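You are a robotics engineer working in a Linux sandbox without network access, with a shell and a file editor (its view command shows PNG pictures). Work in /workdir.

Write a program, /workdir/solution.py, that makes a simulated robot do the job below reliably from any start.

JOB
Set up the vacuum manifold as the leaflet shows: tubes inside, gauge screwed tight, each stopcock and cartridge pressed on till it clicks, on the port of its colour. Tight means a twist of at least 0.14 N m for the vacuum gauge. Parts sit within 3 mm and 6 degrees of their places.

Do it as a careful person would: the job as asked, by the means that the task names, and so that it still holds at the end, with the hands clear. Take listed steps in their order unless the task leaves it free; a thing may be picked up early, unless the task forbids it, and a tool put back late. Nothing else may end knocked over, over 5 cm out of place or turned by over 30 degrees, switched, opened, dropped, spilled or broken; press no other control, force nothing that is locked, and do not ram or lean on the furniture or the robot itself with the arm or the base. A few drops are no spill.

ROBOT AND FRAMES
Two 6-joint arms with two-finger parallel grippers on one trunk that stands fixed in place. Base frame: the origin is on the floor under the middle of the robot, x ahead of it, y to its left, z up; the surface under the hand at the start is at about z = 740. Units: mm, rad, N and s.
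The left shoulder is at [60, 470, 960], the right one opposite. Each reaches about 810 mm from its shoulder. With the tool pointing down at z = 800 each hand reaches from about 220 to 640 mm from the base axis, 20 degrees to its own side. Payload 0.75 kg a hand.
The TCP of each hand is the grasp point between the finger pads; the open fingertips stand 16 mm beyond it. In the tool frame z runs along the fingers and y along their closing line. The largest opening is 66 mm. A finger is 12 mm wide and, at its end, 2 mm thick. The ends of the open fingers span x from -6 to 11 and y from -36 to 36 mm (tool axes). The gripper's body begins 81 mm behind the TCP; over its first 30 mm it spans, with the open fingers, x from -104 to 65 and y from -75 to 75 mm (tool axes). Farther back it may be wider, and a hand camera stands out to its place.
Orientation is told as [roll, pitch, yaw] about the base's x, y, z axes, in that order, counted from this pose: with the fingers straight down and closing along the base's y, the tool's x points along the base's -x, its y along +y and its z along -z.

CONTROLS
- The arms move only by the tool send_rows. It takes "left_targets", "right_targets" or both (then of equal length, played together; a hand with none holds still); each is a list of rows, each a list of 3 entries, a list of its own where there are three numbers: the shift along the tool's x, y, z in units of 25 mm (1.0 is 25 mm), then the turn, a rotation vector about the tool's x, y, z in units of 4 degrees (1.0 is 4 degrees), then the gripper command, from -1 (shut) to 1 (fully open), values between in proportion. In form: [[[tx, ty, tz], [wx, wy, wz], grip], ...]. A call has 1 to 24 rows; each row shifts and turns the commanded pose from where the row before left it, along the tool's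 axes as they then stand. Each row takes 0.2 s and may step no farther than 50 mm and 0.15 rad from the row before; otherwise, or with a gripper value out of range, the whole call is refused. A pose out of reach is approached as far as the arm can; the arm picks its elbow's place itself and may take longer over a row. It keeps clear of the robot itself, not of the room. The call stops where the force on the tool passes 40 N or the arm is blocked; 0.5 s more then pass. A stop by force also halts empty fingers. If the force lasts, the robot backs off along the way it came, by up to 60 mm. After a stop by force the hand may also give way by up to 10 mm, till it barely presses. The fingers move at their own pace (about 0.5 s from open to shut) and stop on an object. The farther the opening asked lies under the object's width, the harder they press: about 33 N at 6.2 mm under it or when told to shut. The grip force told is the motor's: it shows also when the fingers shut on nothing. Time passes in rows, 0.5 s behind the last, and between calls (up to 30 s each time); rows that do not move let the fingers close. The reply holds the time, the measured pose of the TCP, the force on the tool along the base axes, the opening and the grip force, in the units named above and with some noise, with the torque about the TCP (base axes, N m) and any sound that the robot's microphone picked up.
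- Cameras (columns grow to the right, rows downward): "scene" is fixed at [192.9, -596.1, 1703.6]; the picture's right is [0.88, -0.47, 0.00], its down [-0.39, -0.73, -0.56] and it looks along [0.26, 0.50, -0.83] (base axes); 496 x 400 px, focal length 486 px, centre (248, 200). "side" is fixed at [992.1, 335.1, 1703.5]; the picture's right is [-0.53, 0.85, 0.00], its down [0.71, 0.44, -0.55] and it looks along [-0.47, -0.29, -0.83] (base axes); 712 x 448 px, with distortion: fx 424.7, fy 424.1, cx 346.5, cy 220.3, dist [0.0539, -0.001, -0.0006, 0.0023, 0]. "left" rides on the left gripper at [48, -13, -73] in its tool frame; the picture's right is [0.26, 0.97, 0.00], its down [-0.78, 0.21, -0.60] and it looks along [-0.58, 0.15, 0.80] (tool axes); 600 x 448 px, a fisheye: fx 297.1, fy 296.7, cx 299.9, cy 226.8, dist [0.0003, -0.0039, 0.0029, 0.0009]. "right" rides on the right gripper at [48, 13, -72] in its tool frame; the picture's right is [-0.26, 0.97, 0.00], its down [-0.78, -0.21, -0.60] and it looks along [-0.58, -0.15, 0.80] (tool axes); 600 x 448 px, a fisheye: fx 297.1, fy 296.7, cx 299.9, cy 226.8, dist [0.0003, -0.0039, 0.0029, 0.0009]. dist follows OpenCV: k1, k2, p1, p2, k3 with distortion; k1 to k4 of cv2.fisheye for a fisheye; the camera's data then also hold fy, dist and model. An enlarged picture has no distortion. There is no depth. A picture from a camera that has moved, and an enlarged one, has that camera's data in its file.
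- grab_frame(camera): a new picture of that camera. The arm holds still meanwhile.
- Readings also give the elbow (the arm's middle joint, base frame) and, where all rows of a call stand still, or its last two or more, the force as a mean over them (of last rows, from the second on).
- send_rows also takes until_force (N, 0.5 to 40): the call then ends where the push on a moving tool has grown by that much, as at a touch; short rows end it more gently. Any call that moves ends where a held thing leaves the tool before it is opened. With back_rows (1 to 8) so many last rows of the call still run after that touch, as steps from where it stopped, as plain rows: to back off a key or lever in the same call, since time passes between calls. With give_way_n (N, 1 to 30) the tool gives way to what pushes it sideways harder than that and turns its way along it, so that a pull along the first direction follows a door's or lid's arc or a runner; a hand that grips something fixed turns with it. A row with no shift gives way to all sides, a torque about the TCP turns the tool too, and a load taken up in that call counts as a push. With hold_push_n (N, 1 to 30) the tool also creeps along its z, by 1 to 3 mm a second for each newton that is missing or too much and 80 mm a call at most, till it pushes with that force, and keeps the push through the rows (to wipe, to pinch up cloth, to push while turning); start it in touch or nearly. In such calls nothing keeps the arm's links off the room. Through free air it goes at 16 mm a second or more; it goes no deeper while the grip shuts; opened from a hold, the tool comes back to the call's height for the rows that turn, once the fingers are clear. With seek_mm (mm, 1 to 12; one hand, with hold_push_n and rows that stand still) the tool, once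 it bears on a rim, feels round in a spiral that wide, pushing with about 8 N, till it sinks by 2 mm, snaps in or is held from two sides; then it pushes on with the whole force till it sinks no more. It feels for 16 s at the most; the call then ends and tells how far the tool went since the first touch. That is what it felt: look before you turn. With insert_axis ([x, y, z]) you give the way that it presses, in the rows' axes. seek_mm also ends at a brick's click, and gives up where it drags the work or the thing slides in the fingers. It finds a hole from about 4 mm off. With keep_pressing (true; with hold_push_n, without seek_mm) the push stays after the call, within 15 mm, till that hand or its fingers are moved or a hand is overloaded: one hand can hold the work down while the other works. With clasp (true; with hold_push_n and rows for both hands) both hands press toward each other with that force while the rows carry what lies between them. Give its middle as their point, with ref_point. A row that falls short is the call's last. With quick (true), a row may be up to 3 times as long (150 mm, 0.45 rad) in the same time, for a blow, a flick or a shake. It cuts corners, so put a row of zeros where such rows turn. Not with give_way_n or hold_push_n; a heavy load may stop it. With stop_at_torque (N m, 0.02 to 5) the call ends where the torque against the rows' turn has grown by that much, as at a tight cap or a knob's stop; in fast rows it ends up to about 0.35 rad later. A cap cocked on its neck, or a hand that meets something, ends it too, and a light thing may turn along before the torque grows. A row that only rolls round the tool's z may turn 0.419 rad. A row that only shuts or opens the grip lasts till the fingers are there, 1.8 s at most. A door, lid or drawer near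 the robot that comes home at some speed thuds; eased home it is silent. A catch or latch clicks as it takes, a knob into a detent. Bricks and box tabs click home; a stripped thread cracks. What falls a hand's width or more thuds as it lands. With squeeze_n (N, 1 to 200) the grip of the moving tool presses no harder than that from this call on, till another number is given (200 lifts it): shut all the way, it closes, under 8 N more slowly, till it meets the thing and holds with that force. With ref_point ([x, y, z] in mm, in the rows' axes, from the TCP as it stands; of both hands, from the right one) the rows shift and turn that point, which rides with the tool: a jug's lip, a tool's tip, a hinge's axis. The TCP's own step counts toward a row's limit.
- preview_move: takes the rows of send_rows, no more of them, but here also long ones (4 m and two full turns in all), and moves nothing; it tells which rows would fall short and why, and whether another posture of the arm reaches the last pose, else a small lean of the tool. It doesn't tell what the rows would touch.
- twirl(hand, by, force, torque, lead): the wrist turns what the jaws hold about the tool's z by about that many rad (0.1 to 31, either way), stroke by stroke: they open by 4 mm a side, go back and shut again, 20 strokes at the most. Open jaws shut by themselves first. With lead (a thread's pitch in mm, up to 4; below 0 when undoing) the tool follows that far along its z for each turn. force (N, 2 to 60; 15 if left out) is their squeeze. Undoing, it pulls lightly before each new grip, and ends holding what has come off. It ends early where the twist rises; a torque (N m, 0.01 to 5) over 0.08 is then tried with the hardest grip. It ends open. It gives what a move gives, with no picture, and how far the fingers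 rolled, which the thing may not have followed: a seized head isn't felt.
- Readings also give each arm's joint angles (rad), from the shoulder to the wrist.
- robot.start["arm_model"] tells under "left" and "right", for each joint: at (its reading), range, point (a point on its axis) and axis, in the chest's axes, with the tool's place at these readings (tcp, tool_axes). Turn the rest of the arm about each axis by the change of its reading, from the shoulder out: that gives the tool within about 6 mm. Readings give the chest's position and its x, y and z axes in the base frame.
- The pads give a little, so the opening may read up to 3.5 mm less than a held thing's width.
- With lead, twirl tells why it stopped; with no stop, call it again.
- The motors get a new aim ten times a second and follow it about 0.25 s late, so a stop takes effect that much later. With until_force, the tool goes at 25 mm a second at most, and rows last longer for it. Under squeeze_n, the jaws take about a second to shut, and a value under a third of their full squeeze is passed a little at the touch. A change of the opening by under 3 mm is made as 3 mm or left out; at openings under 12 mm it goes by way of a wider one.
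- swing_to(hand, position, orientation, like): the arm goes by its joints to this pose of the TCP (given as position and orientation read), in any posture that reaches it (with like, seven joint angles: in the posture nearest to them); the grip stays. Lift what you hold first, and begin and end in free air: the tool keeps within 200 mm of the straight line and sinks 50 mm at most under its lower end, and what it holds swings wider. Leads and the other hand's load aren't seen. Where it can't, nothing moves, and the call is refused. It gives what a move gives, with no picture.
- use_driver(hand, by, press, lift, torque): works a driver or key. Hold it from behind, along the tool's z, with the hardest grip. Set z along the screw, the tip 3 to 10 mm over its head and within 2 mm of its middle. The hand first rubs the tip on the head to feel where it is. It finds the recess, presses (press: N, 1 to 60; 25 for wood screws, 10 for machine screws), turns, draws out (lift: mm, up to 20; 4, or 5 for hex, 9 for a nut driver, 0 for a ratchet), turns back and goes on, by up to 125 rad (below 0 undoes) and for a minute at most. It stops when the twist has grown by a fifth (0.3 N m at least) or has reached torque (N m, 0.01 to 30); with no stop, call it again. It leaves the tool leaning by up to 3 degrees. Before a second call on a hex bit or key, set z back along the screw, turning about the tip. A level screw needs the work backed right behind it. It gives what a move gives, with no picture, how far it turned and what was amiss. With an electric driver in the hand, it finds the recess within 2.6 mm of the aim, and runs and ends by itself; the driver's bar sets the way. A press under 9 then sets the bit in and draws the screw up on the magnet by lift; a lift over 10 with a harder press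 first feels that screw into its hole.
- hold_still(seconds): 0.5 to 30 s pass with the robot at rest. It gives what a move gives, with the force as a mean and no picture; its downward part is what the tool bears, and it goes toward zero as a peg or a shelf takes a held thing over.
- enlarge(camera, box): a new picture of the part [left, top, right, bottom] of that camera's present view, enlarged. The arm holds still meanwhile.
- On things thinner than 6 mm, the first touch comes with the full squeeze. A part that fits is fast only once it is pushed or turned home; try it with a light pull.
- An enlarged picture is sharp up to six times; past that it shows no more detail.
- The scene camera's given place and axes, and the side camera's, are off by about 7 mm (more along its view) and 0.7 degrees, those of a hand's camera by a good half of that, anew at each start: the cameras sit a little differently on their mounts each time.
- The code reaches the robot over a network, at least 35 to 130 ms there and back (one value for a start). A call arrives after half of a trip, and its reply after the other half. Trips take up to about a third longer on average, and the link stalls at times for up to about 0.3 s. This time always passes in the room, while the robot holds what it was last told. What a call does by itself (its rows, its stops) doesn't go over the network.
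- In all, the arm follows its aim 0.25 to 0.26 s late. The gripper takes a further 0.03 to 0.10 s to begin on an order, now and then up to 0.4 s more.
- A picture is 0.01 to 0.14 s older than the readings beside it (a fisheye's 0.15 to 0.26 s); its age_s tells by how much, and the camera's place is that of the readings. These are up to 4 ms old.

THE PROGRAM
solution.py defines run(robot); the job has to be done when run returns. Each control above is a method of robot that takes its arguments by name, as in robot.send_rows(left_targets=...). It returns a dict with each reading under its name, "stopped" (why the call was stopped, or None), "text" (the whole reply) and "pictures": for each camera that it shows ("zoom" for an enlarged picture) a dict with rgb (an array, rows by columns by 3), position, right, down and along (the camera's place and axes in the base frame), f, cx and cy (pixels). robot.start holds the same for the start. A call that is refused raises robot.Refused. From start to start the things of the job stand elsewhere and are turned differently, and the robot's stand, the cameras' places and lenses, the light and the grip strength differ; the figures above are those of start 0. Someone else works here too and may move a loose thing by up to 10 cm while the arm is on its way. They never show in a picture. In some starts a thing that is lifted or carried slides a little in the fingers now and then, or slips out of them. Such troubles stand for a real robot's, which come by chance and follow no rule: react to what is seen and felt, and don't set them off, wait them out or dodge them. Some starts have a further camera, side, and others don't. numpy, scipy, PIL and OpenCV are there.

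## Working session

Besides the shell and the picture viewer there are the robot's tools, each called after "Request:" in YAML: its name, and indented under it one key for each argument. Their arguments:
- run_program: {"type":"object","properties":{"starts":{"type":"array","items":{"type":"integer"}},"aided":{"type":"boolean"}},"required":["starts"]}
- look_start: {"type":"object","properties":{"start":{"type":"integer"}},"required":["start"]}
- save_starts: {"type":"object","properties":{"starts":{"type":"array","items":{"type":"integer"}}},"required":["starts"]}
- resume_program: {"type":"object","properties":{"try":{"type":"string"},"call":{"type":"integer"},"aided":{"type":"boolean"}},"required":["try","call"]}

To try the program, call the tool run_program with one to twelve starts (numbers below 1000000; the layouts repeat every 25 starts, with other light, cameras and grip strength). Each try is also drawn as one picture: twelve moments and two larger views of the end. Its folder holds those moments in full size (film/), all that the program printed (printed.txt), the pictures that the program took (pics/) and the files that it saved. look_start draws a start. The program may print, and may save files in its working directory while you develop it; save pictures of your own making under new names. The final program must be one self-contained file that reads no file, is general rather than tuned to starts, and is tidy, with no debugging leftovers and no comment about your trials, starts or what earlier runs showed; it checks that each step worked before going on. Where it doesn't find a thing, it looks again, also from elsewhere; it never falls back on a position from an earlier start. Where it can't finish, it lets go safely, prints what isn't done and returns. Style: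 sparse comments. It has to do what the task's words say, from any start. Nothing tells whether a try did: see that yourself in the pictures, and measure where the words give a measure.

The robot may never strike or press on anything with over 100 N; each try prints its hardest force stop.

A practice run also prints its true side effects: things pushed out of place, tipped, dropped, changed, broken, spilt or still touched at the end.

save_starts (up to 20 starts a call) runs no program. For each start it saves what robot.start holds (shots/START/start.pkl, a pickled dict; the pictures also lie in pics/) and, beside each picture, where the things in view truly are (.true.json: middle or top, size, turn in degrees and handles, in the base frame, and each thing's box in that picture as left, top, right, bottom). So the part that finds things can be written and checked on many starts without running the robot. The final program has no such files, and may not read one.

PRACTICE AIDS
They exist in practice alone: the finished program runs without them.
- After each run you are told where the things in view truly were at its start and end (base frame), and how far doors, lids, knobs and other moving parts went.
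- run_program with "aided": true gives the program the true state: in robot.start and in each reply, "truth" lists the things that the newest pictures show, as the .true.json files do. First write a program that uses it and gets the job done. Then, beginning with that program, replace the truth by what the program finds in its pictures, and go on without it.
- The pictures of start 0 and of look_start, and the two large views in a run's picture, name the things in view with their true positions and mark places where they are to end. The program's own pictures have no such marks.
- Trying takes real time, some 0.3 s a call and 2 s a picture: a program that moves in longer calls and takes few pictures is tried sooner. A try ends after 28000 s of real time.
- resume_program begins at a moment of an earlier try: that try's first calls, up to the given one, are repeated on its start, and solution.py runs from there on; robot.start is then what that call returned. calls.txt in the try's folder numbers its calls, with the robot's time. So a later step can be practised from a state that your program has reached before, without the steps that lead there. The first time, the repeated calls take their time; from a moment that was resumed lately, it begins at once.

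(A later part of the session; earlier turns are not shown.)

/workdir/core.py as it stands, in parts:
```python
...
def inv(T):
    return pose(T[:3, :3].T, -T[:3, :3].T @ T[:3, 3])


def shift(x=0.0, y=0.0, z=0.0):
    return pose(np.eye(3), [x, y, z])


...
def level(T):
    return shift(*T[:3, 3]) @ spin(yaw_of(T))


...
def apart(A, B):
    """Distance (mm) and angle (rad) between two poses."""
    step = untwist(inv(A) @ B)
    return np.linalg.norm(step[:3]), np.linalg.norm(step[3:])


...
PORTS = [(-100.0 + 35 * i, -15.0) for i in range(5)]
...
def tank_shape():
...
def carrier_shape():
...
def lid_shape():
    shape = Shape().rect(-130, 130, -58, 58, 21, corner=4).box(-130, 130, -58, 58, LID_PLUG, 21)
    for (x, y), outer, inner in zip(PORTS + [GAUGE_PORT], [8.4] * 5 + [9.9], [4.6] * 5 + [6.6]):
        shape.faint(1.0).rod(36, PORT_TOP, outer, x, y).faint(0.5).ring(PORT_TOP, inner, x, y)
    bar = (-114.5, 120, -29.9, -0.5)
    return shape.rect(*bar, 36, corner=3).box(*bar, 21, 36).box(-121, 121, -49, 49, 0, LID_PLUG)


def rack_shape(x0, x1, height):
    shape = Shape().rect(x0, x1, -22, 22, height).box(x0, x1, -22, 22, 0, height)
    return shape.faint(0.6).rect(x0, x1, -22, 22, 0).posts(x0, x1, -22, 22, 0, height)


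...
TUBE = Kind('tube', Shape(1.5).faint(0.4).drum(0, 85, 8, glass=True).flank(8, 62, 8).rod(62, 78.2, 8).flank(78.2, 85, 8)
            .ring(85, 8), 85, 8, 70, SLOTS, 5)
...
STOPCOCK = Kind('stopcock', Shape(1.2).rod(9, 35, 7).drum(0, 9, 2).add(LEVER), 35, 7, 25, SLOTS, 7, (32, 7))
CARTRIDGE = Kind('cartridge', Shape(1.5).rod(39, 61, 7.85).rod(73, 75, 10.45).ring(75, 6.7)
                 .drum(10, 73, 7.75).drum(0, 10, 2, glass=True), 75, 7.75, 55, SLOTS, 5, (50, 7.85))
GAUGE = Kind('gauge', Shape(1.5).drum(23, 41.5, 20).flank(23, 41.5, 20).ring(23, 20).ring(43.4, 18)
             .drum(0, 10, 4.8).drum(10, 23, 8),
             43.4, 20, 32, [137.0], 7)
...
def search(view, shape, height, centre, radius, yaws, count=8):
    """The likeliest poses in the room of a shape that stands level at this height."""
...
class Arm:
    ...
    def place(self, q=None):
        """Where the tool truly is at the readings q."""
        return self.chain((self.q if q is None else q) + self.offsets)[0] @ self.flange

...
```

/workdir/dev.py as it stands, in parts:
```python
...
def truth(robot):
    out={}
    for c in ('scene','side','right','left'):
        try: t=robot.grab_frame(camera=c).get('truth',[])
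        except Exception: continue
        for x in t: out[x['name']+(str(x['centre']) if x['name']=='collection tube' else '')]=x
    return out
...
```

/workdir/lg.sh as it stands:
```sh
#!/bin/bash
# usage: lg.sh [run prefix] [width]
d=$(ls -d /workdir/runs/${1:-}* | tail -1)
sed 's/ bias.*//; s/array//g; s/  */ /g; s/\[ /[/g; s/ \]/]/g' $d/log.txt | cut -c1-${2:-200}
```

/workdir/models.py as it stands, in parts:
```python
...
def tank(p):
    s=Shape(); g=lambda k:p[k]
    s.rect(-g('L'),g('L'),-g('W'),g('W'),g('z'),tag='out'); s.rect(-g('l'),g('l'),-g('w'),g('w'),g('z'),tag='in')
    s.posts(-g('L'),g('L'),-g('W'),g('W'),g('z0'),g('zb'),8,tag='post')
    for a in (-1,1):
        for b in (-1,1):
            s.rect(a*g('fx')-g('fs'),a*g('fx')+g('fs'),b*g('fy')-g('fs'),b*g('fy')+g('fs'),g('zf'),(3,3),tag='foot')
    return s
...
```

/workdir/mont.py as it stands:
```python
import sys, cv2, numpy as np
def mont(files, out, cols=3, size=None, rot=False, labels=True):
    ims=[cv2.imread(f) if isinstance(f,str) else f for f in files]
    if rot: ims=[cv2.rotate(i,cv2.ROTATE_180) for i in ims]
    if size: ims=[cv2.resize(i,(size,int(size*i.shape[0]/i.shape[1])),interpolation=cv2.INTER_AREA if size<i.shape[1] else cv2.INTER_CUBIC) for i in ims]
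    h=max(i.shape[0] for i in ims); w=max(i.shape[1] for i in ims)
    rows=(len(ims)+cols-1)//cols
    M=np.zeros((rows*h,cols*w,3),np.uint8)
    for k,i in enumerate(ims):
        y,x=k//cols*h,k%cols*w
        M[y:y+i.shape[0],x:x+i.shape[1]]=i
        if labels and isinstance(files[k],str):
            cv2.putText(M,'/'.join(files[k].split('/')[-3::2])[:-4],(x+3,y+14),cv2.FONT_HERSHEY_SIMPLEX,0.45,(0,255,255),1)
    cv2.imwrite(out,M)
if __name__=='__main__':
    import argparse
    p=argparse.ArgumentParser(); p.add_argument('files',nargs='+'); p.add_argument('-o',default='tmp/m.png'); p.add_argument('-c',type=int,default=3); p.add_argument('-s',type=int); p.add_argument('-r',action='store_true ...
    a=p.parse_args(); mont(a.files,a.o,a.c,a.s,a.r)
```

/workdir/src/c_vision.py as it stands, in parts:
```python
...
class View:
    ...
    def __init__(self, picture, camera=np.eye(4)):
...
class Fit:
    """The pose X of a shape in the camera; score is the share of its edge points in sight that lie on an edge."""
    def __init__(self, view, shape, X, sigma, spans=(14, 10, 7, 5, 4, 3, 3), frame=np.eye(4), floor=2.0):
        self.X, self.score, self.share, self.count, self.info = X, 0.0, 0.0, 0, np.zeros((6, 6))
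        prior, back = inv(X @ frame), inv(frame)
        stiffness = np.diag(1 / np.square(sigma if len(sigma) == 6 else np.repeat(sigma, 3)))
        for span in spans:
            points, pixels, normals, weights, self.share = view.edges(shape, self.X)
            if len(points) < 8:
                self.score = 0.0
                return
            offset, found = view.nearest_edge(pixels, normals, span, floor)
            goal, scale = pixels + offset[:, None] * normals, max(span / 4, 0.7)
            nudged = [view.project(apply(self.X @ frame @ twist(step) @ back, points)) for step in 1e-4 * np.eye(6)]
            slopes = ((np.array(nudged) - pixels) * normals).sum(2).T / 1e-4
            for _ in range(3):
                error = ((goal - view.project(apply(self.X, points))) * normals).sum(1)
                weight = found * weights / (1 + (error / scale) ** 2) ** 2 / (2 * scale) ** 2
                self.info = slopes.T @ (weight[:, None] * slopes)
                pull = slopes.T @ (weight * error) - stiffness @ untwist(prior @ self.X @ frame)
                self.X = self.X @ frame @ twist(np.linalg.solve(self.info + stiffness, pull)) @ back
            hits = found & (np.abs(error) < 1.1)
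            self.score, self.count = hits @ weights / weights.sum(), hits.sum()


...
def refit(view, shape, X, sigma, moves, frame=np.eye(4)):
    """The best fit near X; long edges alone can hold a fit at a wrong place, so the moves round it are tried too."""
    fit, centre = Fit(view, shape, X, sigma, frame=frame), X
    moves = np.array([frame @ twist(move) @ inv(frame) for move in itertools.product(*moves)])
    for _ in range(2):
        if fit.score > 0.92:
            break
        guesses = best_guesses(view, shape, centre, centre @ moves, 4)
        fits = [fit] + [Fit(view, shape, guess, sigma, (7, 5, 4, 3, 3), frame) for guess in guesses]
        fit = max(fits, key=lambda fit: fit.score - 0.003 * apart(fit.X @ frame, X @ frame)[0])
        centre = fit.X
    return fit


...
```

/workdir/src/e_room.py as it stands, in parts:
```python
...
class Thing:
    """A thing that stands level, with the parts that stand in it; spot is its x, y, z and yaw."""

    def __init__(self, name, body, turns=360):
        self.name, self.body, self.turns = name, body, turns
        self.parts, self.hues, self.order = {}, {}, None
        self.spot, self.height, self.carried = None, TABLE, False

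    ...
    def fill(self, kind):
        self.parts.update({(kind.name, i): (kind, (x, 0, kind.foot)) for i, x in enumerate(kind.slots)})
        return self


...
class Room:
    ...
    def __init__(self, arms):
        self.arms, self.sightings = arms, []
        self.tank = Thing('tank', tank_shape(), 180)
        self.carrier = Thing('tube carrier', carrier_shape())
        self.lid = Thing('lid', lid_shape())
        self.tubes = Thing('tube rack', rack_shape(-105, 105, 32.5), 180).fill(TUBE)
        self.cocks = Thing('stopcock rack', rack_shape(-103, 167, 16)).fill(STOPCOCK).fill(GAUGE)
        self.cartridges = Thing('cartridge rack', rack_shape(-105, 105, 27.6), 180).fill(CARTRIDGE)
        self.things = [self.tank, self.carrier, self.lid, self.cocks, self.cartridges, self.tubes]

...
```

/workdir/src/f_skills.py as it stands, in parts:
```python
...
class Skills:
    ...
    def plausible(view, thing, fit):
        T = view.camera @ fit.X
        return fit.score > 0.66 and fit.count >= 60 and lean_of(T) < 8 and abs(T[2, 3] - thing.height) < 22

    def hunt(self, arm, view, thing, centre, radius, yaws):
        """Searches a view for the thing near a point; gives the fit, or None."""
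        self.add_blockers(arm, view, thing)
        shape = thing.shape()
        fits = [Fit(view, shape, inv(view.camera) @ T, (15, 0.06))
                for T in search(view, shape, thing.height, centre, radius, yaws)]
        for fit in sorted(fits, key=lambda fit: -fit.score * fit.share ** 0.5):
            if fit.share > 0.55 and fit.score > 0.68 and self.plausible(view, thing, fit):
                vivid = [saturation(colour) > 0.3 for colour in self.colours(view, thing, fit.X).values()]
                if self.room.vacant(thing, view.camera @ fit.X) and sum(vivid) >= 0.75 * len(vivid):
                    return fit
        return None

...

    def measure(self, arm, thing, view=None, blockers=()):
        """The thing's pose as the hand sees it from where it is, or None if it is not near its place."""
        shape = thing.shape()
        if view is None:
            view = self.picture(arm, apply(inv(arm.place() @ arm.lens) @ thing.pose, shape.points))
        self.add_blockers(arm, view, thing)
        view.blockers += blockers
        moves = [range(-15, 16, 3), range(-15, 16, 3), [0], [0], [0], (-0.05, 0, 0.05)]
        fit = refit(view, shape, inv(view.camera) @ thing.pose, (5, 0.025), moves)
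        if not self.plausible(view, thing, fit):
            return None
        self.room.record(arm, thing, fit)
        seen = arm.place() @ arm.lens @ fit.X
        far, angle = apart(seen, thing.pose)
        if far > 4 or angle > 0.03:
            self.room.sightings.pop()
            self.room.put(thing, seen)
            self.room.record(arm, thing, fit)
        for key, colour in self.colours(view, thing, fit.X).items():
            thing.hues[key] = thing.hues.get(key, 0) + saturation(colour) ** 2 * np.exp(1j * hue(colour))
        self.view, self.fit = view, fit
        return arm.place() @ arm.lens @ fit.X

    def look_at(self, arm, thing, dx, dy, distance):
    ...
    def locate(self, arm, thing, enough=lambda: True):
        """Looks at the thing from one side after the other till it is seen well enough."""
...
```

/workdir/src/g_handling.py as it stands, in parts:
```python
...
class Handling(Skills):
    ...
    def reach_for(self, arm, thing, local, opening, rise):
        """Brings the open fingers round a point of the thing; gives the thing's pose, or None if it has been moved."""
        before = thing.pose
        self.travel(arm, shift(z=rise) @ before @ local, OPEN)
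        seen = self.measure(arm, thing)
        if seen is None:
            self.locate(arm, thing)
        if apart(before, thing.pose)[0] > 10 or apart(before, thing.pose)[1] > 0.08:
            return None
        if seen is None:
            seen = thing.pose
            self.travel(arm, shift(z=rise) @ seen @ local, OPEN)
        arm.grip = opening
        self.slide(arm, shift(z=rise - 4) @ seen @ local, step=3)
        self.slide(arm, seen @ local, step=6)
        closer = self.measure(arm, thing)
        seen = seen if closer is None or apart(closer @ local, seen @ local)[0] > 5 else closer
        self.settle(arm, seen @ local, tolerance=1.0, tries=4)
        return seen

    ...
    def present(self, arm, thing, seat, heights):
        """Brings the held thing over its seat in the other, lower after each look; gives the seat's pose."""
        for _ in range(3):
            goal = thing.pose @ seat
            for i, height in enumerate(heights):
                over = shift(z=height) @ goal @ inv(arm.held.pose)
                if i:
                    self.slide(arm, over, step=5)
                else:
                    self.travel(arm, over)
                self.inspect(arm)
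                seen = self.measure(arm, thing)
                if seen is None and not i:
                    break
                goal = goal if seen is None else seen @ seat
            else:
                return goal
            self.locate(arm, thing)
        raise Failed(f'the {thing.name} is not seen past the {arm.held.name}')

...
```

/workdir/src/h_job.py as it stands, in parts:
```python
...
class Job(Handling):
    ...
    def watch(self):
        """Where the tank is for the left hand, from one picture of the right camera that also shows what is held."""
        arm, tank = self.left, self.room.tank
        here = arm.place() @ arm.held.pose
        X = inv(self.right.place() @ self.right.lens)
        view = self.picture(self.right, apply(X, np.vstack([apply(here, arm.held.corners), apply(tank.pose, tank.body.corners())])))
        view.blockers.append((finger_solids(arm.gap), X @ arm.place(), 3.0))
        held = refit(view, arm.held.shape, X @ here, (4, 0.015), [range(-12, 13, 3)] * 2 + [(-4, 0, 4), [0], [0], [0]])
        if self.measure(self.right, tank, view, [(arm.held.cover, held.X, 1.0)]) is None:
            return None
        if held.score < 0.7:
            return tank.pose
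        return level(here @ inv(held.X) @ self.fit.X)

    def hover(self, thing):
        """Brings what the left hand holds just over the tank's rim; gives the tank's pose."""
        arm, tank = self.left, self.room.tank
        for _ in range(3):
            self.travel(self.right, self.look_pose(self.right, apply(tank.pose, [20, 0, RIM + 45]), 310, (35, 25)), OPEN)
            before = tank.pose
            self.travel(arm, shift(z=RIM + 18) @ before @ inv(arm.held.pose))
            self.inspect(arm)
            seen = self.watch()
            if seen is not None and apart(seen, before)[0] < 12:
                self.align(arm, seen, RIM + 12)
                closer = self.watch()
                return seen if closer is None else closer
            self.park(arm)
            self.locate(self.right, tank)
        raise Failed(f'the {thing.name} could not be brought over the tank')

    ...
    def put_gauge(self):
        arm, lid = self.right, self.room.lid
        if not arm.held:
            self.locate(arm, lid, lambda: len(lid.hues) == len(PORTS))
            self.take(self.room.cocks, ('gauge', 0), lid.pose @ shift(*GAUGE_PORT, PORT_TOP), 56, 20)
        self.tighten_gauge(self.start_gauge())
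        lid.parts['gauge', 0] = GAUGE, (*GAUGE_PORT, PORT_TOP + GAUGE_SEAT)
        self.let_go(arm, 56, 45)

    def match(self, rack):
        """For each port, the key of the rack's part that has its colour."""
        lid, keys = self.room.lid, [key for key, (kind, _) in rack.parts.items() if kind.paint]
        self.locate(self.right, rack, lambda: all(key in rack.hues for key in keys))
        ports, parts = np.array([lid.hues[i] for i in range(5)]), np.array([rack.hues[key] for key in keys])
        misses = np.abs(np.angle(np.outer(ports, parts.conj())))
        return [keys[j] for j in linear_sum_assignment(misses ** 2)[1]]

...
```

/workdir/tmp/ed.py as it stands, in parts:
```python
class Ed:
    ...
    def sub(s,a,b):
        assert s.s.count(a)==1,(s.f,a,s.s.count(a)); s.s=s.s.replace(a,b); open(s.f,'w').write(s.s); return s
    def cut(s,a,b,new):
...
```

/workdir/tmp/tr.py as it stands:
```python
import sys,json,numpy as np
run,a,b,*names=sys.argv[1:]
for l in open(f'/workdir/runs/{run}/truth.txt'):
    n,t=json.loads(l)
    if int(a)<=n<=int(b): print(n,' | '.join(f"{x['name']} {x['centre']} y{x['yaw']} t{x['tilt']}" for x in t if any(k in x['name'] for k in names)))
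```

```bash
cd /workdir && python3 - <<'EOF'
import glob,re
for d in sorted(glob.glob('runs/029_*')):
    out=[]
    for l in open(d+'/log.txt'):
        if 'checkpoint prepare' in l: break
        m=re.search(r'measure (\w+) ([a-z ]+?) (\(|FAIL).*sc ([0-9.]+) sh ([0-9.]+)',l)
        if m: out.append('%s %s/%s'%(m[2][:4]+m[2][-1],m[4][1:],m[5][1:]))
    print(d[9:],' '.join(out))
EOF
cd runs/029_start28/ov; python3 /workdir/mont.py 024_hunt_stopcock_rack.jpg 028_hunt_stopcock_rack.jpg 032_hunt_stopcock_rack.jpg 034_stopcock_rack.jpg ../../029_start34/ov/024_hunt_cartridge_rack.jpg ../../029_start34/ov/028_cartridge_rack.jpg -o /workdir/tmp/a.png -c 3 -s 520
```

```text
start2 tuber .82/.99 lidd .91/.95 tankk .99/.82 tankk .99/.84 stopk .94/.89 cartk .93/.91 tubek .89/.80 tankk .99/.79
start25 tuber .95/.96 lidd .94/.94 tankk .84/.82 tankk .85/.83 stopk .89/.91 cartk .93/.78 tubek .85/.76 tankk .90/.77
start26 tuber .85/.99 lidd .93/.95 tankk .90/.88 tankk .86/.89 cartk .90/.91 tubek .86/.85 stopk .93/.83 tankk .98/.81
start27 tuber .87/.99 lidd .94/.96 tankk .99/.90 tankk .99/.90 stopk .95/.89 cartk .94/.85 tubek .88/.77 tankk .98/.79
start28 tuber .93/.98 lidd .93/.95 tankk .96/.83 tankk .97/.85 cartk .94/.87 tubek .91/.78 stopk .69/.83 tankk .83/.79
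start29 tuber .91/.00 lidd .92/.95 tankk .98/.78 tankk .98/.80 stopk .96/.94 cartk .93/.90 tubek .90/.84 tankk .86/.80
start30 tuber .85/.98 lidd .92/.95 tankk .99/.81 tankk .98/.81 stopk .96/.90 cartk .93/.82 tubek .87/.85 tankk .89/.81
start31 tuber .94/.98 lidd .95/.95 tankk .99/.78 tankk .99/.79 stopk .89/.92 cartk .91/.85 tubek .85/.83 tankk .96/.76
start32 tuber .90/.99 lidd .94/.97 tankk .99/.84 tankk .99/.84 stopk .92/.85 cartk .93/.78 tubek .87/.75 tankk .98/.77
start33 tuber .91/.99 lidd .92/.94 tankk .98/.78 tankk .98/.77 stopk .93/.99 cartk .89/.96 tubek .91/.83 tankk .88/.84
start34 tuber .88/.00 lidd .94/.94 tankk .98/.79 tankk .98/.80 stopk .94/.86 cartk .68/.82 tubek .87/.88 tankk .89/.79
start6 tuber .95/.99 lidd .95/.94 tankk .98/.75 tankk .98/.77 stopk .92/.92 cartk .90/.93 tubek .82/.87 tankk .96/.83
```

View /workdir/tmp/a.png

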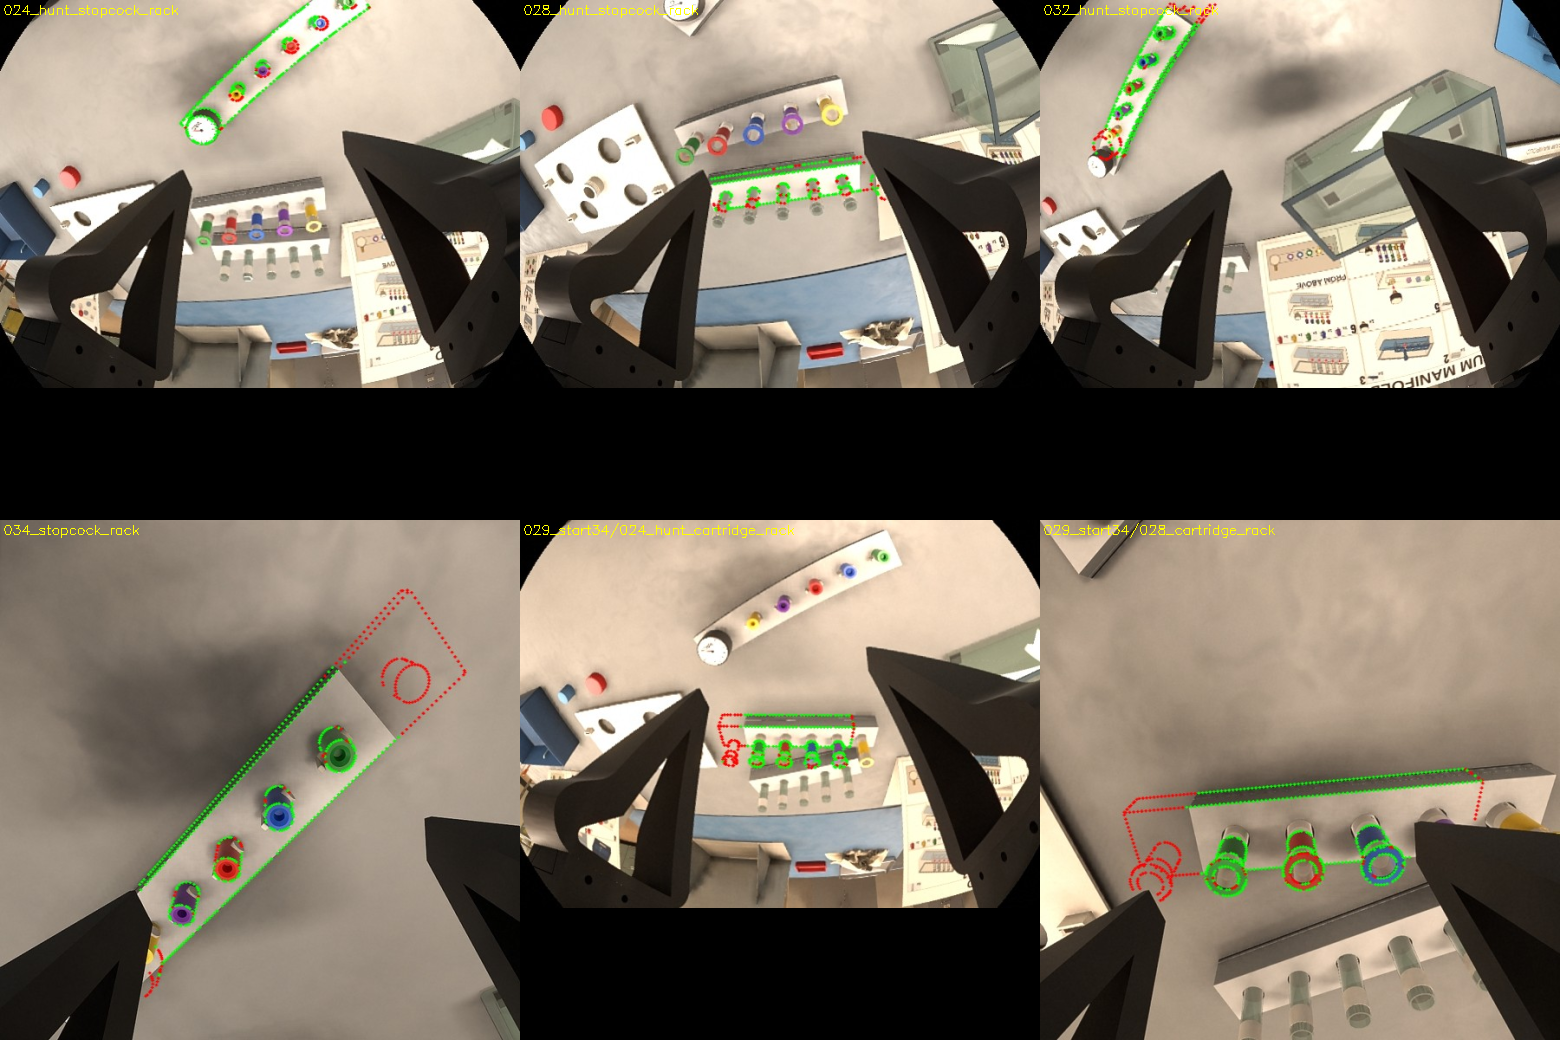

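```bash
cd /workdir && ./lg.sh 029_start33 150 | sed -n '/===== draw_tank/,/===== put_carrier/p' | grep -v ">>" | cut -c1-150| head -34; grep -E "^(5[0-9]) " runs/029_start33/drift.txt | cut -c1-60 | head -3; grep -c stopped runs/029_start34/log.txt; grep stopped runs/029_start34/log.txt | cut -c1-100;  python3 tmp/tr.py 029_start33 40 66 "manifold tank" | head
```

```text
[36] ===== draw_tank
[36] tank_place [350. 50. 740.] -65.0 1.1s
[37] travel left [447.2 174.7 880.3] miss [-1.4 0.1 -0.8] 0.4 deg gap 66.0 str 479 q5 1.09
[38] measure left tank (([513.3, 67.2, 735.6]), -61.5, 'lean 1.6') sc 0.87 sh 0.47 n 212 d [0.6 1.8 -4.6] [0.9 -1.5 -0.1] 0.5s
[39] slide left [447.2 177.1 868.8] miss [0.6 -0.1 0.4] 0.2 deg gap 34.0 str 468 q5 1.02
[40] slide left [447.2 177.1 832.8] miss [1.2 -0.4 -0.1] 0.3 deg gap 34.0 str 462 q5 0.93
[41] measure left tank (([511.6, 68.3, 738.8]), -61.3, 'lean 0.2') sc 0.95 sh 0.36 n 179 d [-0.5 0.4 0.4] [0.4 -0.2 -0.] 0.1s
[42] slide left [447.2 177.1 832.8] miss [1.5 -0.3 -0.5] 0.1 deg gap 34.0 str 461 q5 0.93
[43] slide left [447.2 177.1 832.8] miss [0.2 -0.1 -1.6] 0.3 deg gap 34.0 str 461 q5 0.93
[44] travel right [565.8 -45.4 877.5] miss [-0.9 -2.5 -5.6] 0.6 deg gap 66.0 str 552 q5 0.68
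[45] measure right tank (([512.5, 65.4, 740.1]), -61.5, 'lean 0.3') sc 0.98 sh 0.42 n 225 d [2.8 3.8 3.2] [0.5 0.3 -0.7] 0.3s
[46] slide right [566.3 -48.8 874.5] miss [-0.1 0.8 1.6] 0.4 deg gap 34.0 str 551 q5 0.66
[47] slide right [566.3 -48.8 838.5] miss [0.1 0.2 -0.7] 0.3 deg gap 34.0 str 547 q5 0.59
[48] measure right tank (([511.2, 64.4, 740.5]), -61.2, 'lean 0.4') sc 0.71 sh 0.33 n 117 d [0.7 -0.8 1.7] [0.5 0. 0.1] 0.5s
[49] slide right [565. -49.4 839.3] miss [-0.2 0.7 1.8] 0.1 deg gap 34.0 str 545 q5 0.58
[50] jaws [('left', 0.0, 8.0, 32.8, ([446.3, 173.4, 832.7])), ('right', 0.0, 7.8, 33.0, ([564.7, -49.4, 840.4]))]
[59] jaws [('left', 34, 33.8, 0.0, ([395.3, 181.9, 833.5])), ('right', 34, 33.8, 0.2, ([515.1, -39.2, 841.3]))]
[60] slide left [395.3 181.9 878.5] miss [-0.9 1.1 -0.6] 0.6 deg gap 33.8 str 433 q5 1.01
[61] slide right [515.7 -39.1 886.7] miss [-0.9 -1. 2.7] 0.7 deg gap 33.8 str 522 q5 0.58
[62] travel right [330.1 -423. 990.] miss [0.4 -3.3 0.7] 1.2 deg gap 33.8 str 356 q5 1.28
[63] travel left [413.7 67.6 975.9] miss [-1.5 -0.4 0.4] 0.6 deg gap 65.8 str 578 q5 1.66
[64] measure left tank (([459.8, 72.7, 741.1]), -60.8, 'lean 0.3') sc 0.87 sh 0.82 n 423 d [1.3 -0.6 1.4] [-0.3 0.1 -0.] 0.7s
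[64] tank_place [310. 20. 740.] -85.0 1.0s
[65] travel left [398.7 182.7 881.6] miss [0.1 0.8 0.9] 0.4 deg gap 65.8 str 460 q5 1.14
[66] measure left tank (([460. , 73.6, 740.3]), -60.9, 'lean 0.3') sc 0.89 sh 0.48 n 250 d [-0.4 0.7 -0.4] [0.3 -0.2 -0.1] 0.5s
[67] slide left [398.3 183.5 876.9] miss [0.1 1. 1.6] 0.6 deg gap 33.8 str 458 q5 1.12
[68] slide left [398.3 183.5 840.9] miss [1.2 -0.8 0.] 0.2 deg gap 33.8 str 450 q5 1.03
[69] measure left tank (([459.2, 73.1, 738.3]), -60.6, 'lean 0.7') sc 0.96 sh 0.39 n 222 d [0.3 -0.3 -2.3] [0.2 -0.8 0.2] 0.1s
[70] slide left [396.7 183.5 837.8] miss [1.2 0.6 -0.7] 0.3 deg gap 33.8 str 446 q5 1.00
[71] slide left [396.7 183.5 837.8] miss [-0.1 0.6 -1.9] 0.2 deg gap 33.8 str 446 q5 0.99
[72] travel right [514.7 -39.6 879.] miss [-0. 0.5 -0.5] 0.4 deg gap 65.8 str 522 q5 0.59
[73] measure right tank (([460.3, 74.9, 739.6]), -60.6, 'lean 0.4') sc 0.94 sh 0.45 n 235 d [-1. 1.8 -0.7] [0.3 0.4 0.1] 0.1s
[74] slide right [516. -38.7 873.6] miss [0.9 -0.3 -2.2] 0.1 deg gap 33.8 str 521 q5 0.57
[75] slide right [516. -38.7 837.6] miss [-2. 3.4 0.4] 0.4 deg gap 33.8 str 517 q5 0.51
50 left 0.0 0.0 -0.7902442782634682 -0.8245485400550586 1.40
50 right 0.0 0.0 0.7253232827895894 -0.5283166871760945 0.90
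59 left 0.0 0.0 -0.8644471331191101 -0.9259966817523732 1.58
2
[694]   >> send_rows stopped in row 8 (right hand): the force on the tool passed its limit at 40 N (
[770]   >> send_rows stopped in row 8 (right hand): the force on the tool passed its limit at 40 N (
41 manifold tank [509.0, 68.0, 793.0] y-61.0 t0
45 manifold tank [509.0, 68.0, 793.0] y-61.0 t0
48 manifold tank [509.0, 68.0, 793.0] y-61.0 t0
64 manifold tank [458.0, 77.0, 793.0] y-60.0 t0
66 manifold tank [458.0, 77.0, 793.0] y-60.0 t0
```

```bash
cd /workdir && python3 - <<'EOF'
import glob,re,numpy as np,json
for d in sorted(glob.glob('runs/029_*')+glob.glob('runs/026_*')):
    out=[];first=True;last=None
    for l in open(d+'/log.txt'):
        if ' jaws ' in l: first=True
        if 'lower to' in l or 'dip_in' in l or ' roll ' in l: last='c'
        m=re.search(r'\[(\d+)\] inspect ([a-z ]+) True sc ([0-9.]+).*pinch \[(.*?)\] tip d \[(.*?)\] rot \[(.*?)\]',l)
        if m:
            p=np.array(m[4].split(),float); r=np.array(m[6].split(),float)
            ref=np.array([0,0,12.]) if first else prev
            if np.linalg.norm(p-ref)>(3.5 if first else 2) or np.linalg.norm(r)>4: out.append('%s:%s%s %.0fmm %.0fd'%(m[1],m[2][-7:],'*' if first else '',np.linalg.norm(p-ref),np.linalg.norm(r)))
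            prev=p; first=False
    print(d[5:],' | '.join(out[:8]))
for n,t in map(json.loads,open('runs/029_start30/truth.txt')):
    for x in t:
        if x['name'] in('vacuum gauge','purple cartridge'): globals()[x['name'][0]]=(n,x['centre'])
print(v,p)
EOF
```

```text
026_start10 459:rtridge* 4mm 0d
026_start11 
026_start3 
026_start7 252:gauge 5mm 0d | 351:topcock* 1mm 5d | 474:rtridge 3mm 6d | 499:rtridge 4mm 6d
026_start8 
026_start9 
029_start2 86:carrier 5mm 1d | 262:lid 4mm 1d | 346:topcock 0mm 5d
029_start25 72:carrier 4mm 1d | 83:carrier 8mm 2d
029_start26 77:carrier 0mm 4d | 81:carrier 3mm 3d
029_start27 97:tube* 2mm 4d | 100:tube 2mm 4d
029_start28 
029_start29 
029_start30 361:topcock 0mm 4d
029_start31 84:carrier 9mm 2d | 88:carrier 9mm 1d
029_start32 
029_start33 
029_start34 540:rtridge 2mm 1d
029_start6 93:carrier 4mm 2d | 97:carrier 2mm 1d | 281:lid 0mm 4d | 291:lid 0mm 5d | 302:lid 0mm 4d | 312:lid 0mm 5d | 410:topcock 0mm 4dTraceback (most recent call last):
  File "<stdin>", line 17, in <module>
NameError: name 'v' is not defined
```

```bash
cd /workdir && ./lg.sh 029_start6 175 | sed -n '/===== put_lid/,/===== put_gauge/p' | grep -E "watch|dip_in|lower|measure right" | cut -c1-170 | head -30; python3 tmp/tr.py 029_start6 265 330 "manifold tank" "manifold lid" | head -24
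```

```text
[273] measure right tank (([311.7, 11. , 738.4]), -89.9, 'lean 0.6') sc 0.92 sh 0.50 n 272 d [-1.3 -0.2 -2.2] [-0.5 0.4 0.] 0.1s
[273] watch held sc 0.88 n 349 (([0.9, 1.4, 130.3, -0.1, -0.6, -0.3]), 'vs tank', ([0.3, -0.2, -1. , 0. , 0. , 0.3]))
[278] measure right tank (([313.9, 20.3, 732.8]), -90.1, 'lean 1.0') sc 0.94 sh 0.36 n 191 d [-10.1 1.9 -8.2] [-1. -0. -0.2] 0.8s
[278] watch held sc 0.88 n 340 (([9.4, -3.5, 125.6, -0.4, -0.3, 0.3]), 'vs tank', ([0.2, 0. , -5.1, 0. , 0. , 0.4]))
[281] dip_in False [2.3 -1. 2.5 0. 3. -0.1]
[282] lower to 33.0 push 0 got [0.7 0.9 31.1] [-0.2 0.2 0.3] F [6.4 -12.5 -4.2] gap 29.5
[286] measure right tank (([312.5, 10.2, 739.9]), -90.1, 'lean 0.4') sc 0.92 sh 0.52 n 289 d [8.5 -1.9 2.7] [0.3 0.3 0.2] 0.7s
[286] watch held sc 0.91 n 355 (([-9.8, 0.5, 120.4, -0.3, 0.2, -0.4]), 'vs tank', ([2.7, 0.7, 0.7, 0. , 0. , 0.4]))
[288] measure right tank (([314.9, 19.2, 734.3]), -90.3, 'lean 0.4') sc 0.93 sh 0.38 n 201 d [-7.3 2.3 -5.7] [-0.2 -0.3 -0.1] 0.5s
[288] watch held sc 0.86 n 337 (([8.5, -2.6, 125.3, -0.1, -0.3, 0.5]), 'vs tank', ([0.5, 1.5, -3.7, 0. , 0. , 0.2]))
[291] dip_in False [3.1 -2.2 1. -0.1 3. 0.1]
[292] lower to 33.0 push 0 got [0.7 -0. 29.5] [-0.4 0.2 -0.] F [4.5 -8.4 -6.] gap 29.5
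[296] measure right tank (([315.5, 20.3, 734.1]), -90.2, 'lean 0.2') sc 0.92 sh 0.44 n 237 d [-2.7 1.2 -3.5] [-0.2 -0.1 0.] 0.4s
[296] watch held sc 0.88 n 341 (([1.8, -1.7, 125.8, -0.4, 0.3, -0.2]), 'vs tank', ([0.6, 0.9, -2.9, 0. , 0. , 0.2]))
[298] measure right tank (([315.9, 19.4, 735.2]), -90.4, 'lean 0.4') sc 0.90 sh 0.44 n 231 d [0.1 0.8 -0.8] [0.2 -0.4 -0.2] 0.7s
[298] watch held sc 0.92 n 366 (([-0.6, 1.2, 116.9, -0.2, -0. , 0.2]), 'vs tank', ([1.8, 0.3, -0.5, 0. , 0. , 0.1]))
[302] dip_in False [3. -3.2 0. -0. 3. 0.2]
[303] lower to 33.0 push 0 got [-1. -0. 30.2] [-0.3 0.4 0.3] F [0.6 0.4 -6.9] gap 29.5
[307] measure right tank (([312.4, 10.5, 740.4]), -90.0, 'lean 0.4') sc 0.96 sh 0.52 n 302 d [9.1 -2.8 5.] [0.4 0.3 0.2] 0.4s
[307] watch held sc 0.93 n 376 (([-10.6, 1.9, 116.6, -0.5, 0.3, -0.1]), 'vs tank', ([0.4, 1. , 0.2, 0. , 0. , 0.4]))
[309] measure right tank (([314.7, 18.5, 735.]), -89.8, 'lean 0.6') sc 0.95 sh 0.35 n 202 d [-8.1 2.6 -5.6] [-0.4 0.5 0.2] 0.4s
[309] watch held sc 0.86 n 340 (([6.8, -2.6, 123.7, -0. , -0.1, -0.2]), 'vs tank', ([-0.8, 1. , -3.6, 0. , 0. , 0.6]))
[312] dip_in False [2.8 -0.6 0.6 0.3 3. -0.2]
[313] lower to 33.0 push 0 got [-0.3 0.2 29.4] [-0.1 0.3 -0.] F [6.8 -12.7 -4.2] gap 29.8
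[317] measure right tank (([312.7, 11. , 740.9]), -90.0, 'lean 0.4') sc 0.93 sh 0.51 n 287 d [5.4 -1.4 2.9] [0.3 0.3 0.2] 0.4s
[317] watch held sc 0.90 n 357 (([-7.8, 1.7, 119. , -0.2, 0.5, -0.2]), 'vs tank', ([2.2, -0.2, 0.5, 0. , 0. , 0.5]))
[320] measure right tank (([312.7, 11.5, 740.4]), -90.0, 'lean 0.3') sc 0.90 sh 0.45 n 247 d [1. -0.2 0.8] [0. 0.4 0.1] 0.7s
[320] watch held sc 0.89 n 357 (([0.1, 0.7, 117.6, -0.2, -0.2, 0.3]), 'vs tank', ([1.3, -0.4, 0. , 0. , 0. , 0.4]))
[323] dip_in True [0.2 0.9 -12.3 0.4 -0.2 -0.]
[324] lower to -3 push 1.5 got [0.5 0.6 0.6] [0.1 -0.3 0.2] F [1.1 -2.4 -1.] gap 29.7
268 manifold tank [307.0, 12.0, 793.0] y-90.0 t0 | manifold lid [625.0, 377.0, 805.0] y-92.0 t0
272 manifold tank [307.0, 12.0, 793.0] y-90.0 t0 | manifold lid [308.0, 11.0, 892.0] y-90.0 t0
273 manifold tank [307.0, 12.0, 793.0] y-90.0 t0 | manifold lid [308.0, 11.0, 892.0] y-90.0 t0
278 manifold tank [307.0, 12.0, 793.0] y-90.0 t0 | manifold lid [306.0, 11.0, 880.0] y-90.0 t0
281 manifold tank [307.0, 12.0, 793.0] y-90.0 t0 | manifold lid [308.0, 17.0, 862.0] y-90.0 t3
285 manifold tank [307.0, 12.0, 793.0] y-90.0 t0 | manifold lid [308.0, 21.0, 883.0] y-90.0 t1
286 manifold tank [307.0, 12.0, 793.0] y-90.0 t0 | manifold lid [308.0, 21.0, 883.0] y-90.0 t1
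288 manifold tank [307.0, 12.0, 793.0] y-90.0 t0 | manifold lid [308.0, 10.0, 881.0] y-90.0 t0
291 manifold tank [307.0, 12.0, 793.0] y-90.0 t0 | manifold lid [308.0, 15.0, 862.0] y-90.0 t3
295 manifold tank [307.0, 12.0, 793.0] y-90.0 t0 | manifold lid [309.0, 19.0, 881.0] y-90.0 t1
296 manifold tank [307.0, 12.0, 793.0] y-90.0 t0 | manifold lid [309.0, 19.0, 881.0] y-90.0 t1
298 manifold tank [307.0, 12.0, 793.0] y-90.0 t0 | manifold lid [311.0, 20.0, 874.0] y-90.0 t0
302 manifold tank [307.0, 12.0, 793.0] y-90.0 t0 | manifold lid [308.0, 15.0, 862.0] y-90.0 t3
306 manifold tank [307.0, 12.0, 793.0] y-90.0 t0 | manifold lid [310.0, 22.0, 880.0] y-90.0 t1
307 manifold tank [307.0, 12.0, 793.0] y-90.0 t0 | manifold lid [310.0, 22.0, 880.0] y-90.0 t1
309 manifold tank [307.0, 12.0, 793.0] y-90.0 t0 | manifold lid [307.0, 12.0, 880.0] y-90.0 t0
312 manifold tank [307.0, 12.0, 793.0] y-90.0 t0 | manifold lid [308.0, 15.0, 862.0] y-90.0 t3
316 manifold tank [307.0, 12.0, 793.0] y-90.0 t0 | manifold lid [309.0, 19.0, 882.0] y-90.0 t1
317 manifold tank [307.0, 12.0, 793.0] y-90.0 t0 | manifold lid [309.0, 19.0, 882.0] y-90.0 t1
320 manifold tank [307.0, 12.0, 793.0] y-90.0 t0 | manifold lid [308.0, 12.0, 880.0] y-90.0 t0
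323 manifold tank [307.0, 12.0, 793.0] y-90.0 t0 | manifold lid [308.0, 11.0, 855.0] y-90.0 t0
330 manifold tank [307.0, 12.0, 793.0] y-90.0 t0 | manifold lid [306.0, 12.0, 855.0] y-90.0 t0
```

```bash
cd /workdir/runs/029_start6/ov && python3 /workdir/mont.py 273_watch.jpg 278_watch.jpg 320_watch.jpg -o /workdir/tmp/a.png -c 3 -s 560
```

```text
(no output)
```

View /workdir/tmp/a.png

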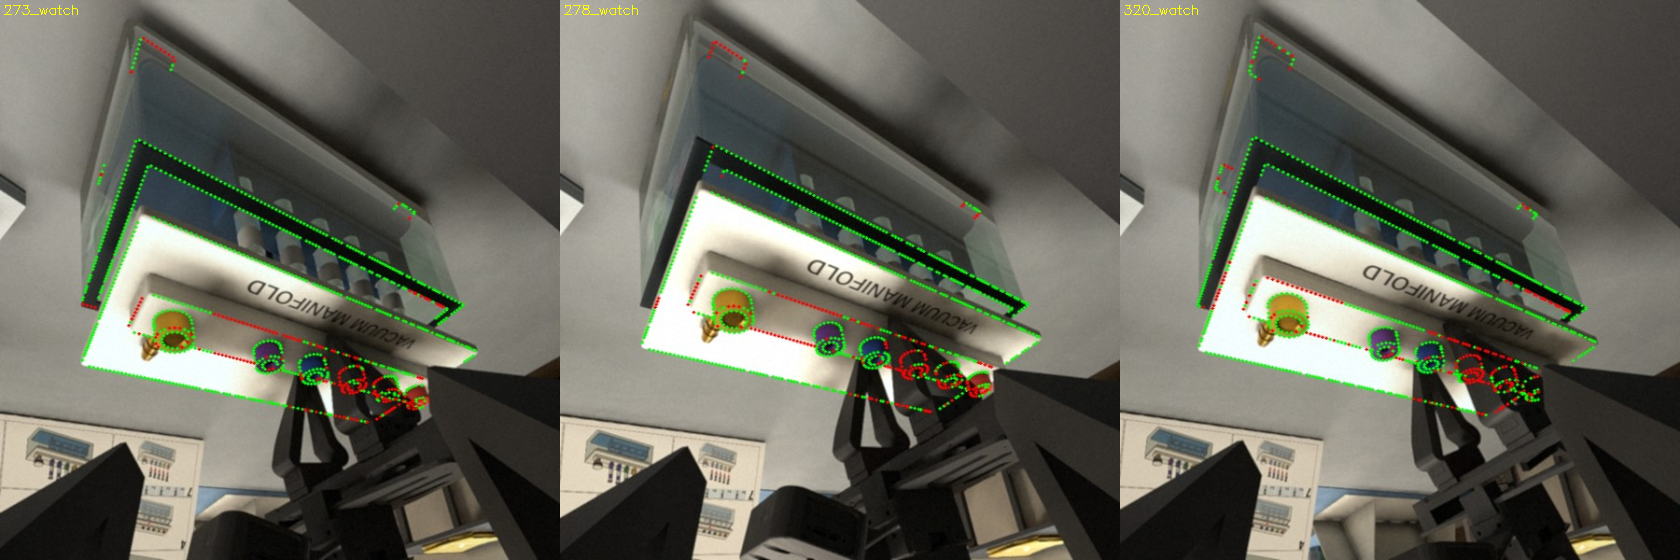

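```bash
cd /workdir && PYTHONPATH=tmp python3 - <<'EOF'
from ed import Ed
e=Ed('src/c_vision.py')
e.sub("""        self.X, self.score, self.share, self.count, self.info = X, 0.0, 0.0, 0, np.zeros((6, 6))
""","""        self.X, self.score, self.share, self.count, self.total, self.info = X, 0.0, 0.0, 0, 1.0, np.zeros((6, 6))
""")
e.sub("""            self.score, self.count = hits @ weights / weights.sum(), hits.sum()
""","""            self.score, self.count, self.total = hits @ weights / weights.sum(), hits.sum(), weights.sum()
""")
e.sub("""        fit = max(fits, key=lambda fit: fit.score - 0.003 * apart(fit.X @ frame, X @ frame)[0])
        centre = fit.X
    return fit
""",'''        most = max(fit.total for fit in fits)
        fit = max(fits, key=lambda fit: (fit.score - 0.4) * fit.total / most - 0.003 * apart(fit.X @ frame, X @ frame)[0])
        centre = fit.X
    return fit


def best_slot(view, shape, fit, pitch):
    """A row of like parts also fits fairly well one place along, so those places are compared."""
    others = [Fit(view, shape, fit.X @ shift(x=x), (5, 0.025)) for x in (-pitch, pitch) if pitch and fit.score < 0.9]
    return max([fit] + [other for other in others if other.score > fit.score + 0.05 and other.share > 0.5],
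               key=lambda fit: fit.score)
''')
e=Ed('src/e_room.py')
e.sub("""    def __init__(self, name, body, turns=360):
        self.name, self.body, self.turns = name, body, turns
""","""    def __init__(self, name, body, turns, pitch):
        self.name, self.body, self.turns, self.pitch = name, body, turns, pitch
""")
e.cut("        self.tank = Thing(","        self.things =","""        self.tank = Thing('tank', tank_shape(), 180, 0)
        self.carrier = Thing('tube carrier', carrier_shape(), 360, 35)
        self.lid = Thing('lid', lid_shape(), 360, 35)
        self.tubes = Thing('tube rack', rack_shape(-105, 105, 32.5), 180, 40).fill(TUBE)
        self.cocks = Thing('stopcock rack', rack_shape(-103, 167, 16), 360, 40).fill(STOPCOCK).fill(GAUGE)
        self.cartridges = Thing('cartridge rack', rack_shape(-105, 105, 27.6), 180, 40).fill(CARTRIDGE)
""")
e=Ed('src/f_skills.py')
e.sub("""            if fit.share > 0.55 and fit.score > 0.68 and self.plausible(view, thing, fit):
""","""            if fit.share > 0.55 and fit.score > 0.68 and self.plausible(view, thing, fit):
                fit = best_slot(view, shape, fit, thing.pitch)
""")
e.sub("""    def measure(self, arm, thing, view=None, blockers=()):""","""    def measure(self, arm, thing, view=None, blockers=(), pitch=0):""")
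e.sub("""        fit = refit(view, shape, inv(view.camera) @ thing.pose, (5, 0.025), moves)
""","""        fit = best_slot(view, shape, refit(view, shape, inv(view.camera) @ thing.pose, (5, 0.025), moves), pitch)
""")
e.sub("""        self.view, self.fit = view, fit
        return arm.place() @ arm.lens @ fit.X
""","""        return arm.place() @ arm.lens @ fit.X
""")
e.sub("""        seen = self.measure(arm, thing)
        if seen is not None:
            return seen
""","""        seen = self.measure(arm, thing, pitch=thing.pitch)
        if seen is not None:
            return seen
""")
e=Ed('src/g_handling.py')
e.sub("""        seen = self.measure(arm, thing)
        if seen is None:
            self.locate(arm, thing)
""","""        seen = self.measure(arm, thing)
        if seen is None or apart(before, thing.pose)[0] > 7:
            self.locate(arm, thing)
            seen = None
""")
e.sub("""        for _ in range(3):
            goal = thing.pose @ seat
""","""        for leeway in (7, 12, 20):
            goal = thing.pose @ seat
""")
e.sub("""                if seen is None and not i:
                    break
""","""                if not i and (seen is None or apart(seen @ seat, goal)[0] > leeway):
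                    break
""")
e=Ed('src/h_job.py')
e.sub("""        if self.measure(self.right, tank, view, [(arm.held.cover, held.X, 1.0)]) is None:
            return None
        if held.score < 0.7:
            return tank.pose
        return level(here @ inv(held.X) @ self.fit.X)
""","""        seen = self.measure(self.right, tank, view, [(arm.held.cover, held.X, 1.0)])
        if seen is None:
            return None
        if held.score < 0.7:
            return tank.pose
        return level(here @ inv(self.right.place() @ self.right.lens @ held.X) @ seen)
""")
e.sub("""                return seen if closer is None else closer
""","""                return seen if closer is None or apart(closer, seen)[0] > 7 else closer
""")
e.sub("""            self.locate(arm, lid, lambda: len(lid.hues) == len(PORTS))
""","""            self.read_colours(lid, range(len(PORTS)))
""")
e.sub('''    def match(self, rack):''','''    def read_colours(self, thing, keys):
        thing.hues = {}
        self.locate(self.right, thing, lambda: all(abs(thing.hues.get(key, 0)) > 0.08 for key in keys))

    def match(self, rack):''')
e.sub("""        self.locate(self.right, rack, lambda: all(key in rack.hues for key in keys))
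""","""        self.read_colours(rack, keys)
""")
EOF
./build.sh; grep -h "match" runs/029_*/log.txt | sed 's/.*)\] //' | head -30 | cut -c1-100
```

```text
[   2.3   49.4  122.5 -133.6  -86.8] [   1.3   45.7  118.4 -131.8  -88.4]
[   2.3   49.4  122.5 -133.6  -86.8] [   1.    43.5  123.2 -129.8  -89.9]
[   2.1   49.7  124.  -133.6  -86.7] [   1.4   44.9  126.7 -132.   -89.8]
[   2.1   49.7  124.  -133.6  -86.7] [   2.    44.6  123.  -131.1  -88.2]
[   2.1   49.   122.9 -133.9  -86.8] [   1.1   47.   120.7 -131.9  -88.4]
[   2.1   49.   122.9 -133.9  -86.8] [   1.6   44.2  123.6 -134.1  -91.6]
[   2.6   49.3  123.4 -133.8  -87.5] [   0.7   45.5  121.4 -132.1  -88.7]
[   2.6   49.3  123.4 -133.8  -87.5] [   2.5   45.2  121.6 -131.1  -93.3]
[   2.2   49.2  122.3 -133.   -86.2] [   2.2   46.5  121.2 -129.2  -90.9]
[   2.2   49.2  122.3 -133.   -86.2] [   1.6   44.3  124.7 -131.   -92.7]
[   2.5   51.3  124.  -133.5  -87.9] [   2.5   45.3  121.9 -130.7  -92.5]
[   2.5   51.3  124.  -133.5  -87.9] [   2.    45.3  123.5 -131.6  -92.8]
[   2.7   52.7  124.5 -133.9  -87.2] [   2.9   45.1  124.5 -130.5  -89.9]
[   2.7   52.7  124.5 -133.9  -87.2] [   1.9   44.9  121.9 -133.5  -89.4]
[   2.5   50.7  124.5 -133.2  -87.9] [   1.3   46.4  124.4 -132.6  -87.7]
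[   2.5   50.7  124.5 -133.2  -87.9] [   1.5   44.7  125.4 -132.5  -93.2]
[   2.2   49.2  123.5 -134.2  -86.4] [   0.9   44.6  124.  -130.4  -88.2]
[   2.2   49.2  123.5 -134.2  -86.4] [   0.7   43.4  123.3 -129.7  -89.7]
[   2.5   51.4  123.2 -133.4  -86.8] [   1.9   46.3  121.7 -130.8  -86.6]
[   2.5   51.4  123.2 -133.4  -86.8] [   1.3   26.7  121.1 -131.6  -90.5]
[   2.4   50.7  124.7 -133.6  -86.7] [   3.    45.9  122.1 -132.   -89.7]
[   2.4   50.7  124.7 -133.6  -86.7] [   1.    43.4  124.2 -131.7  -90. ]
```

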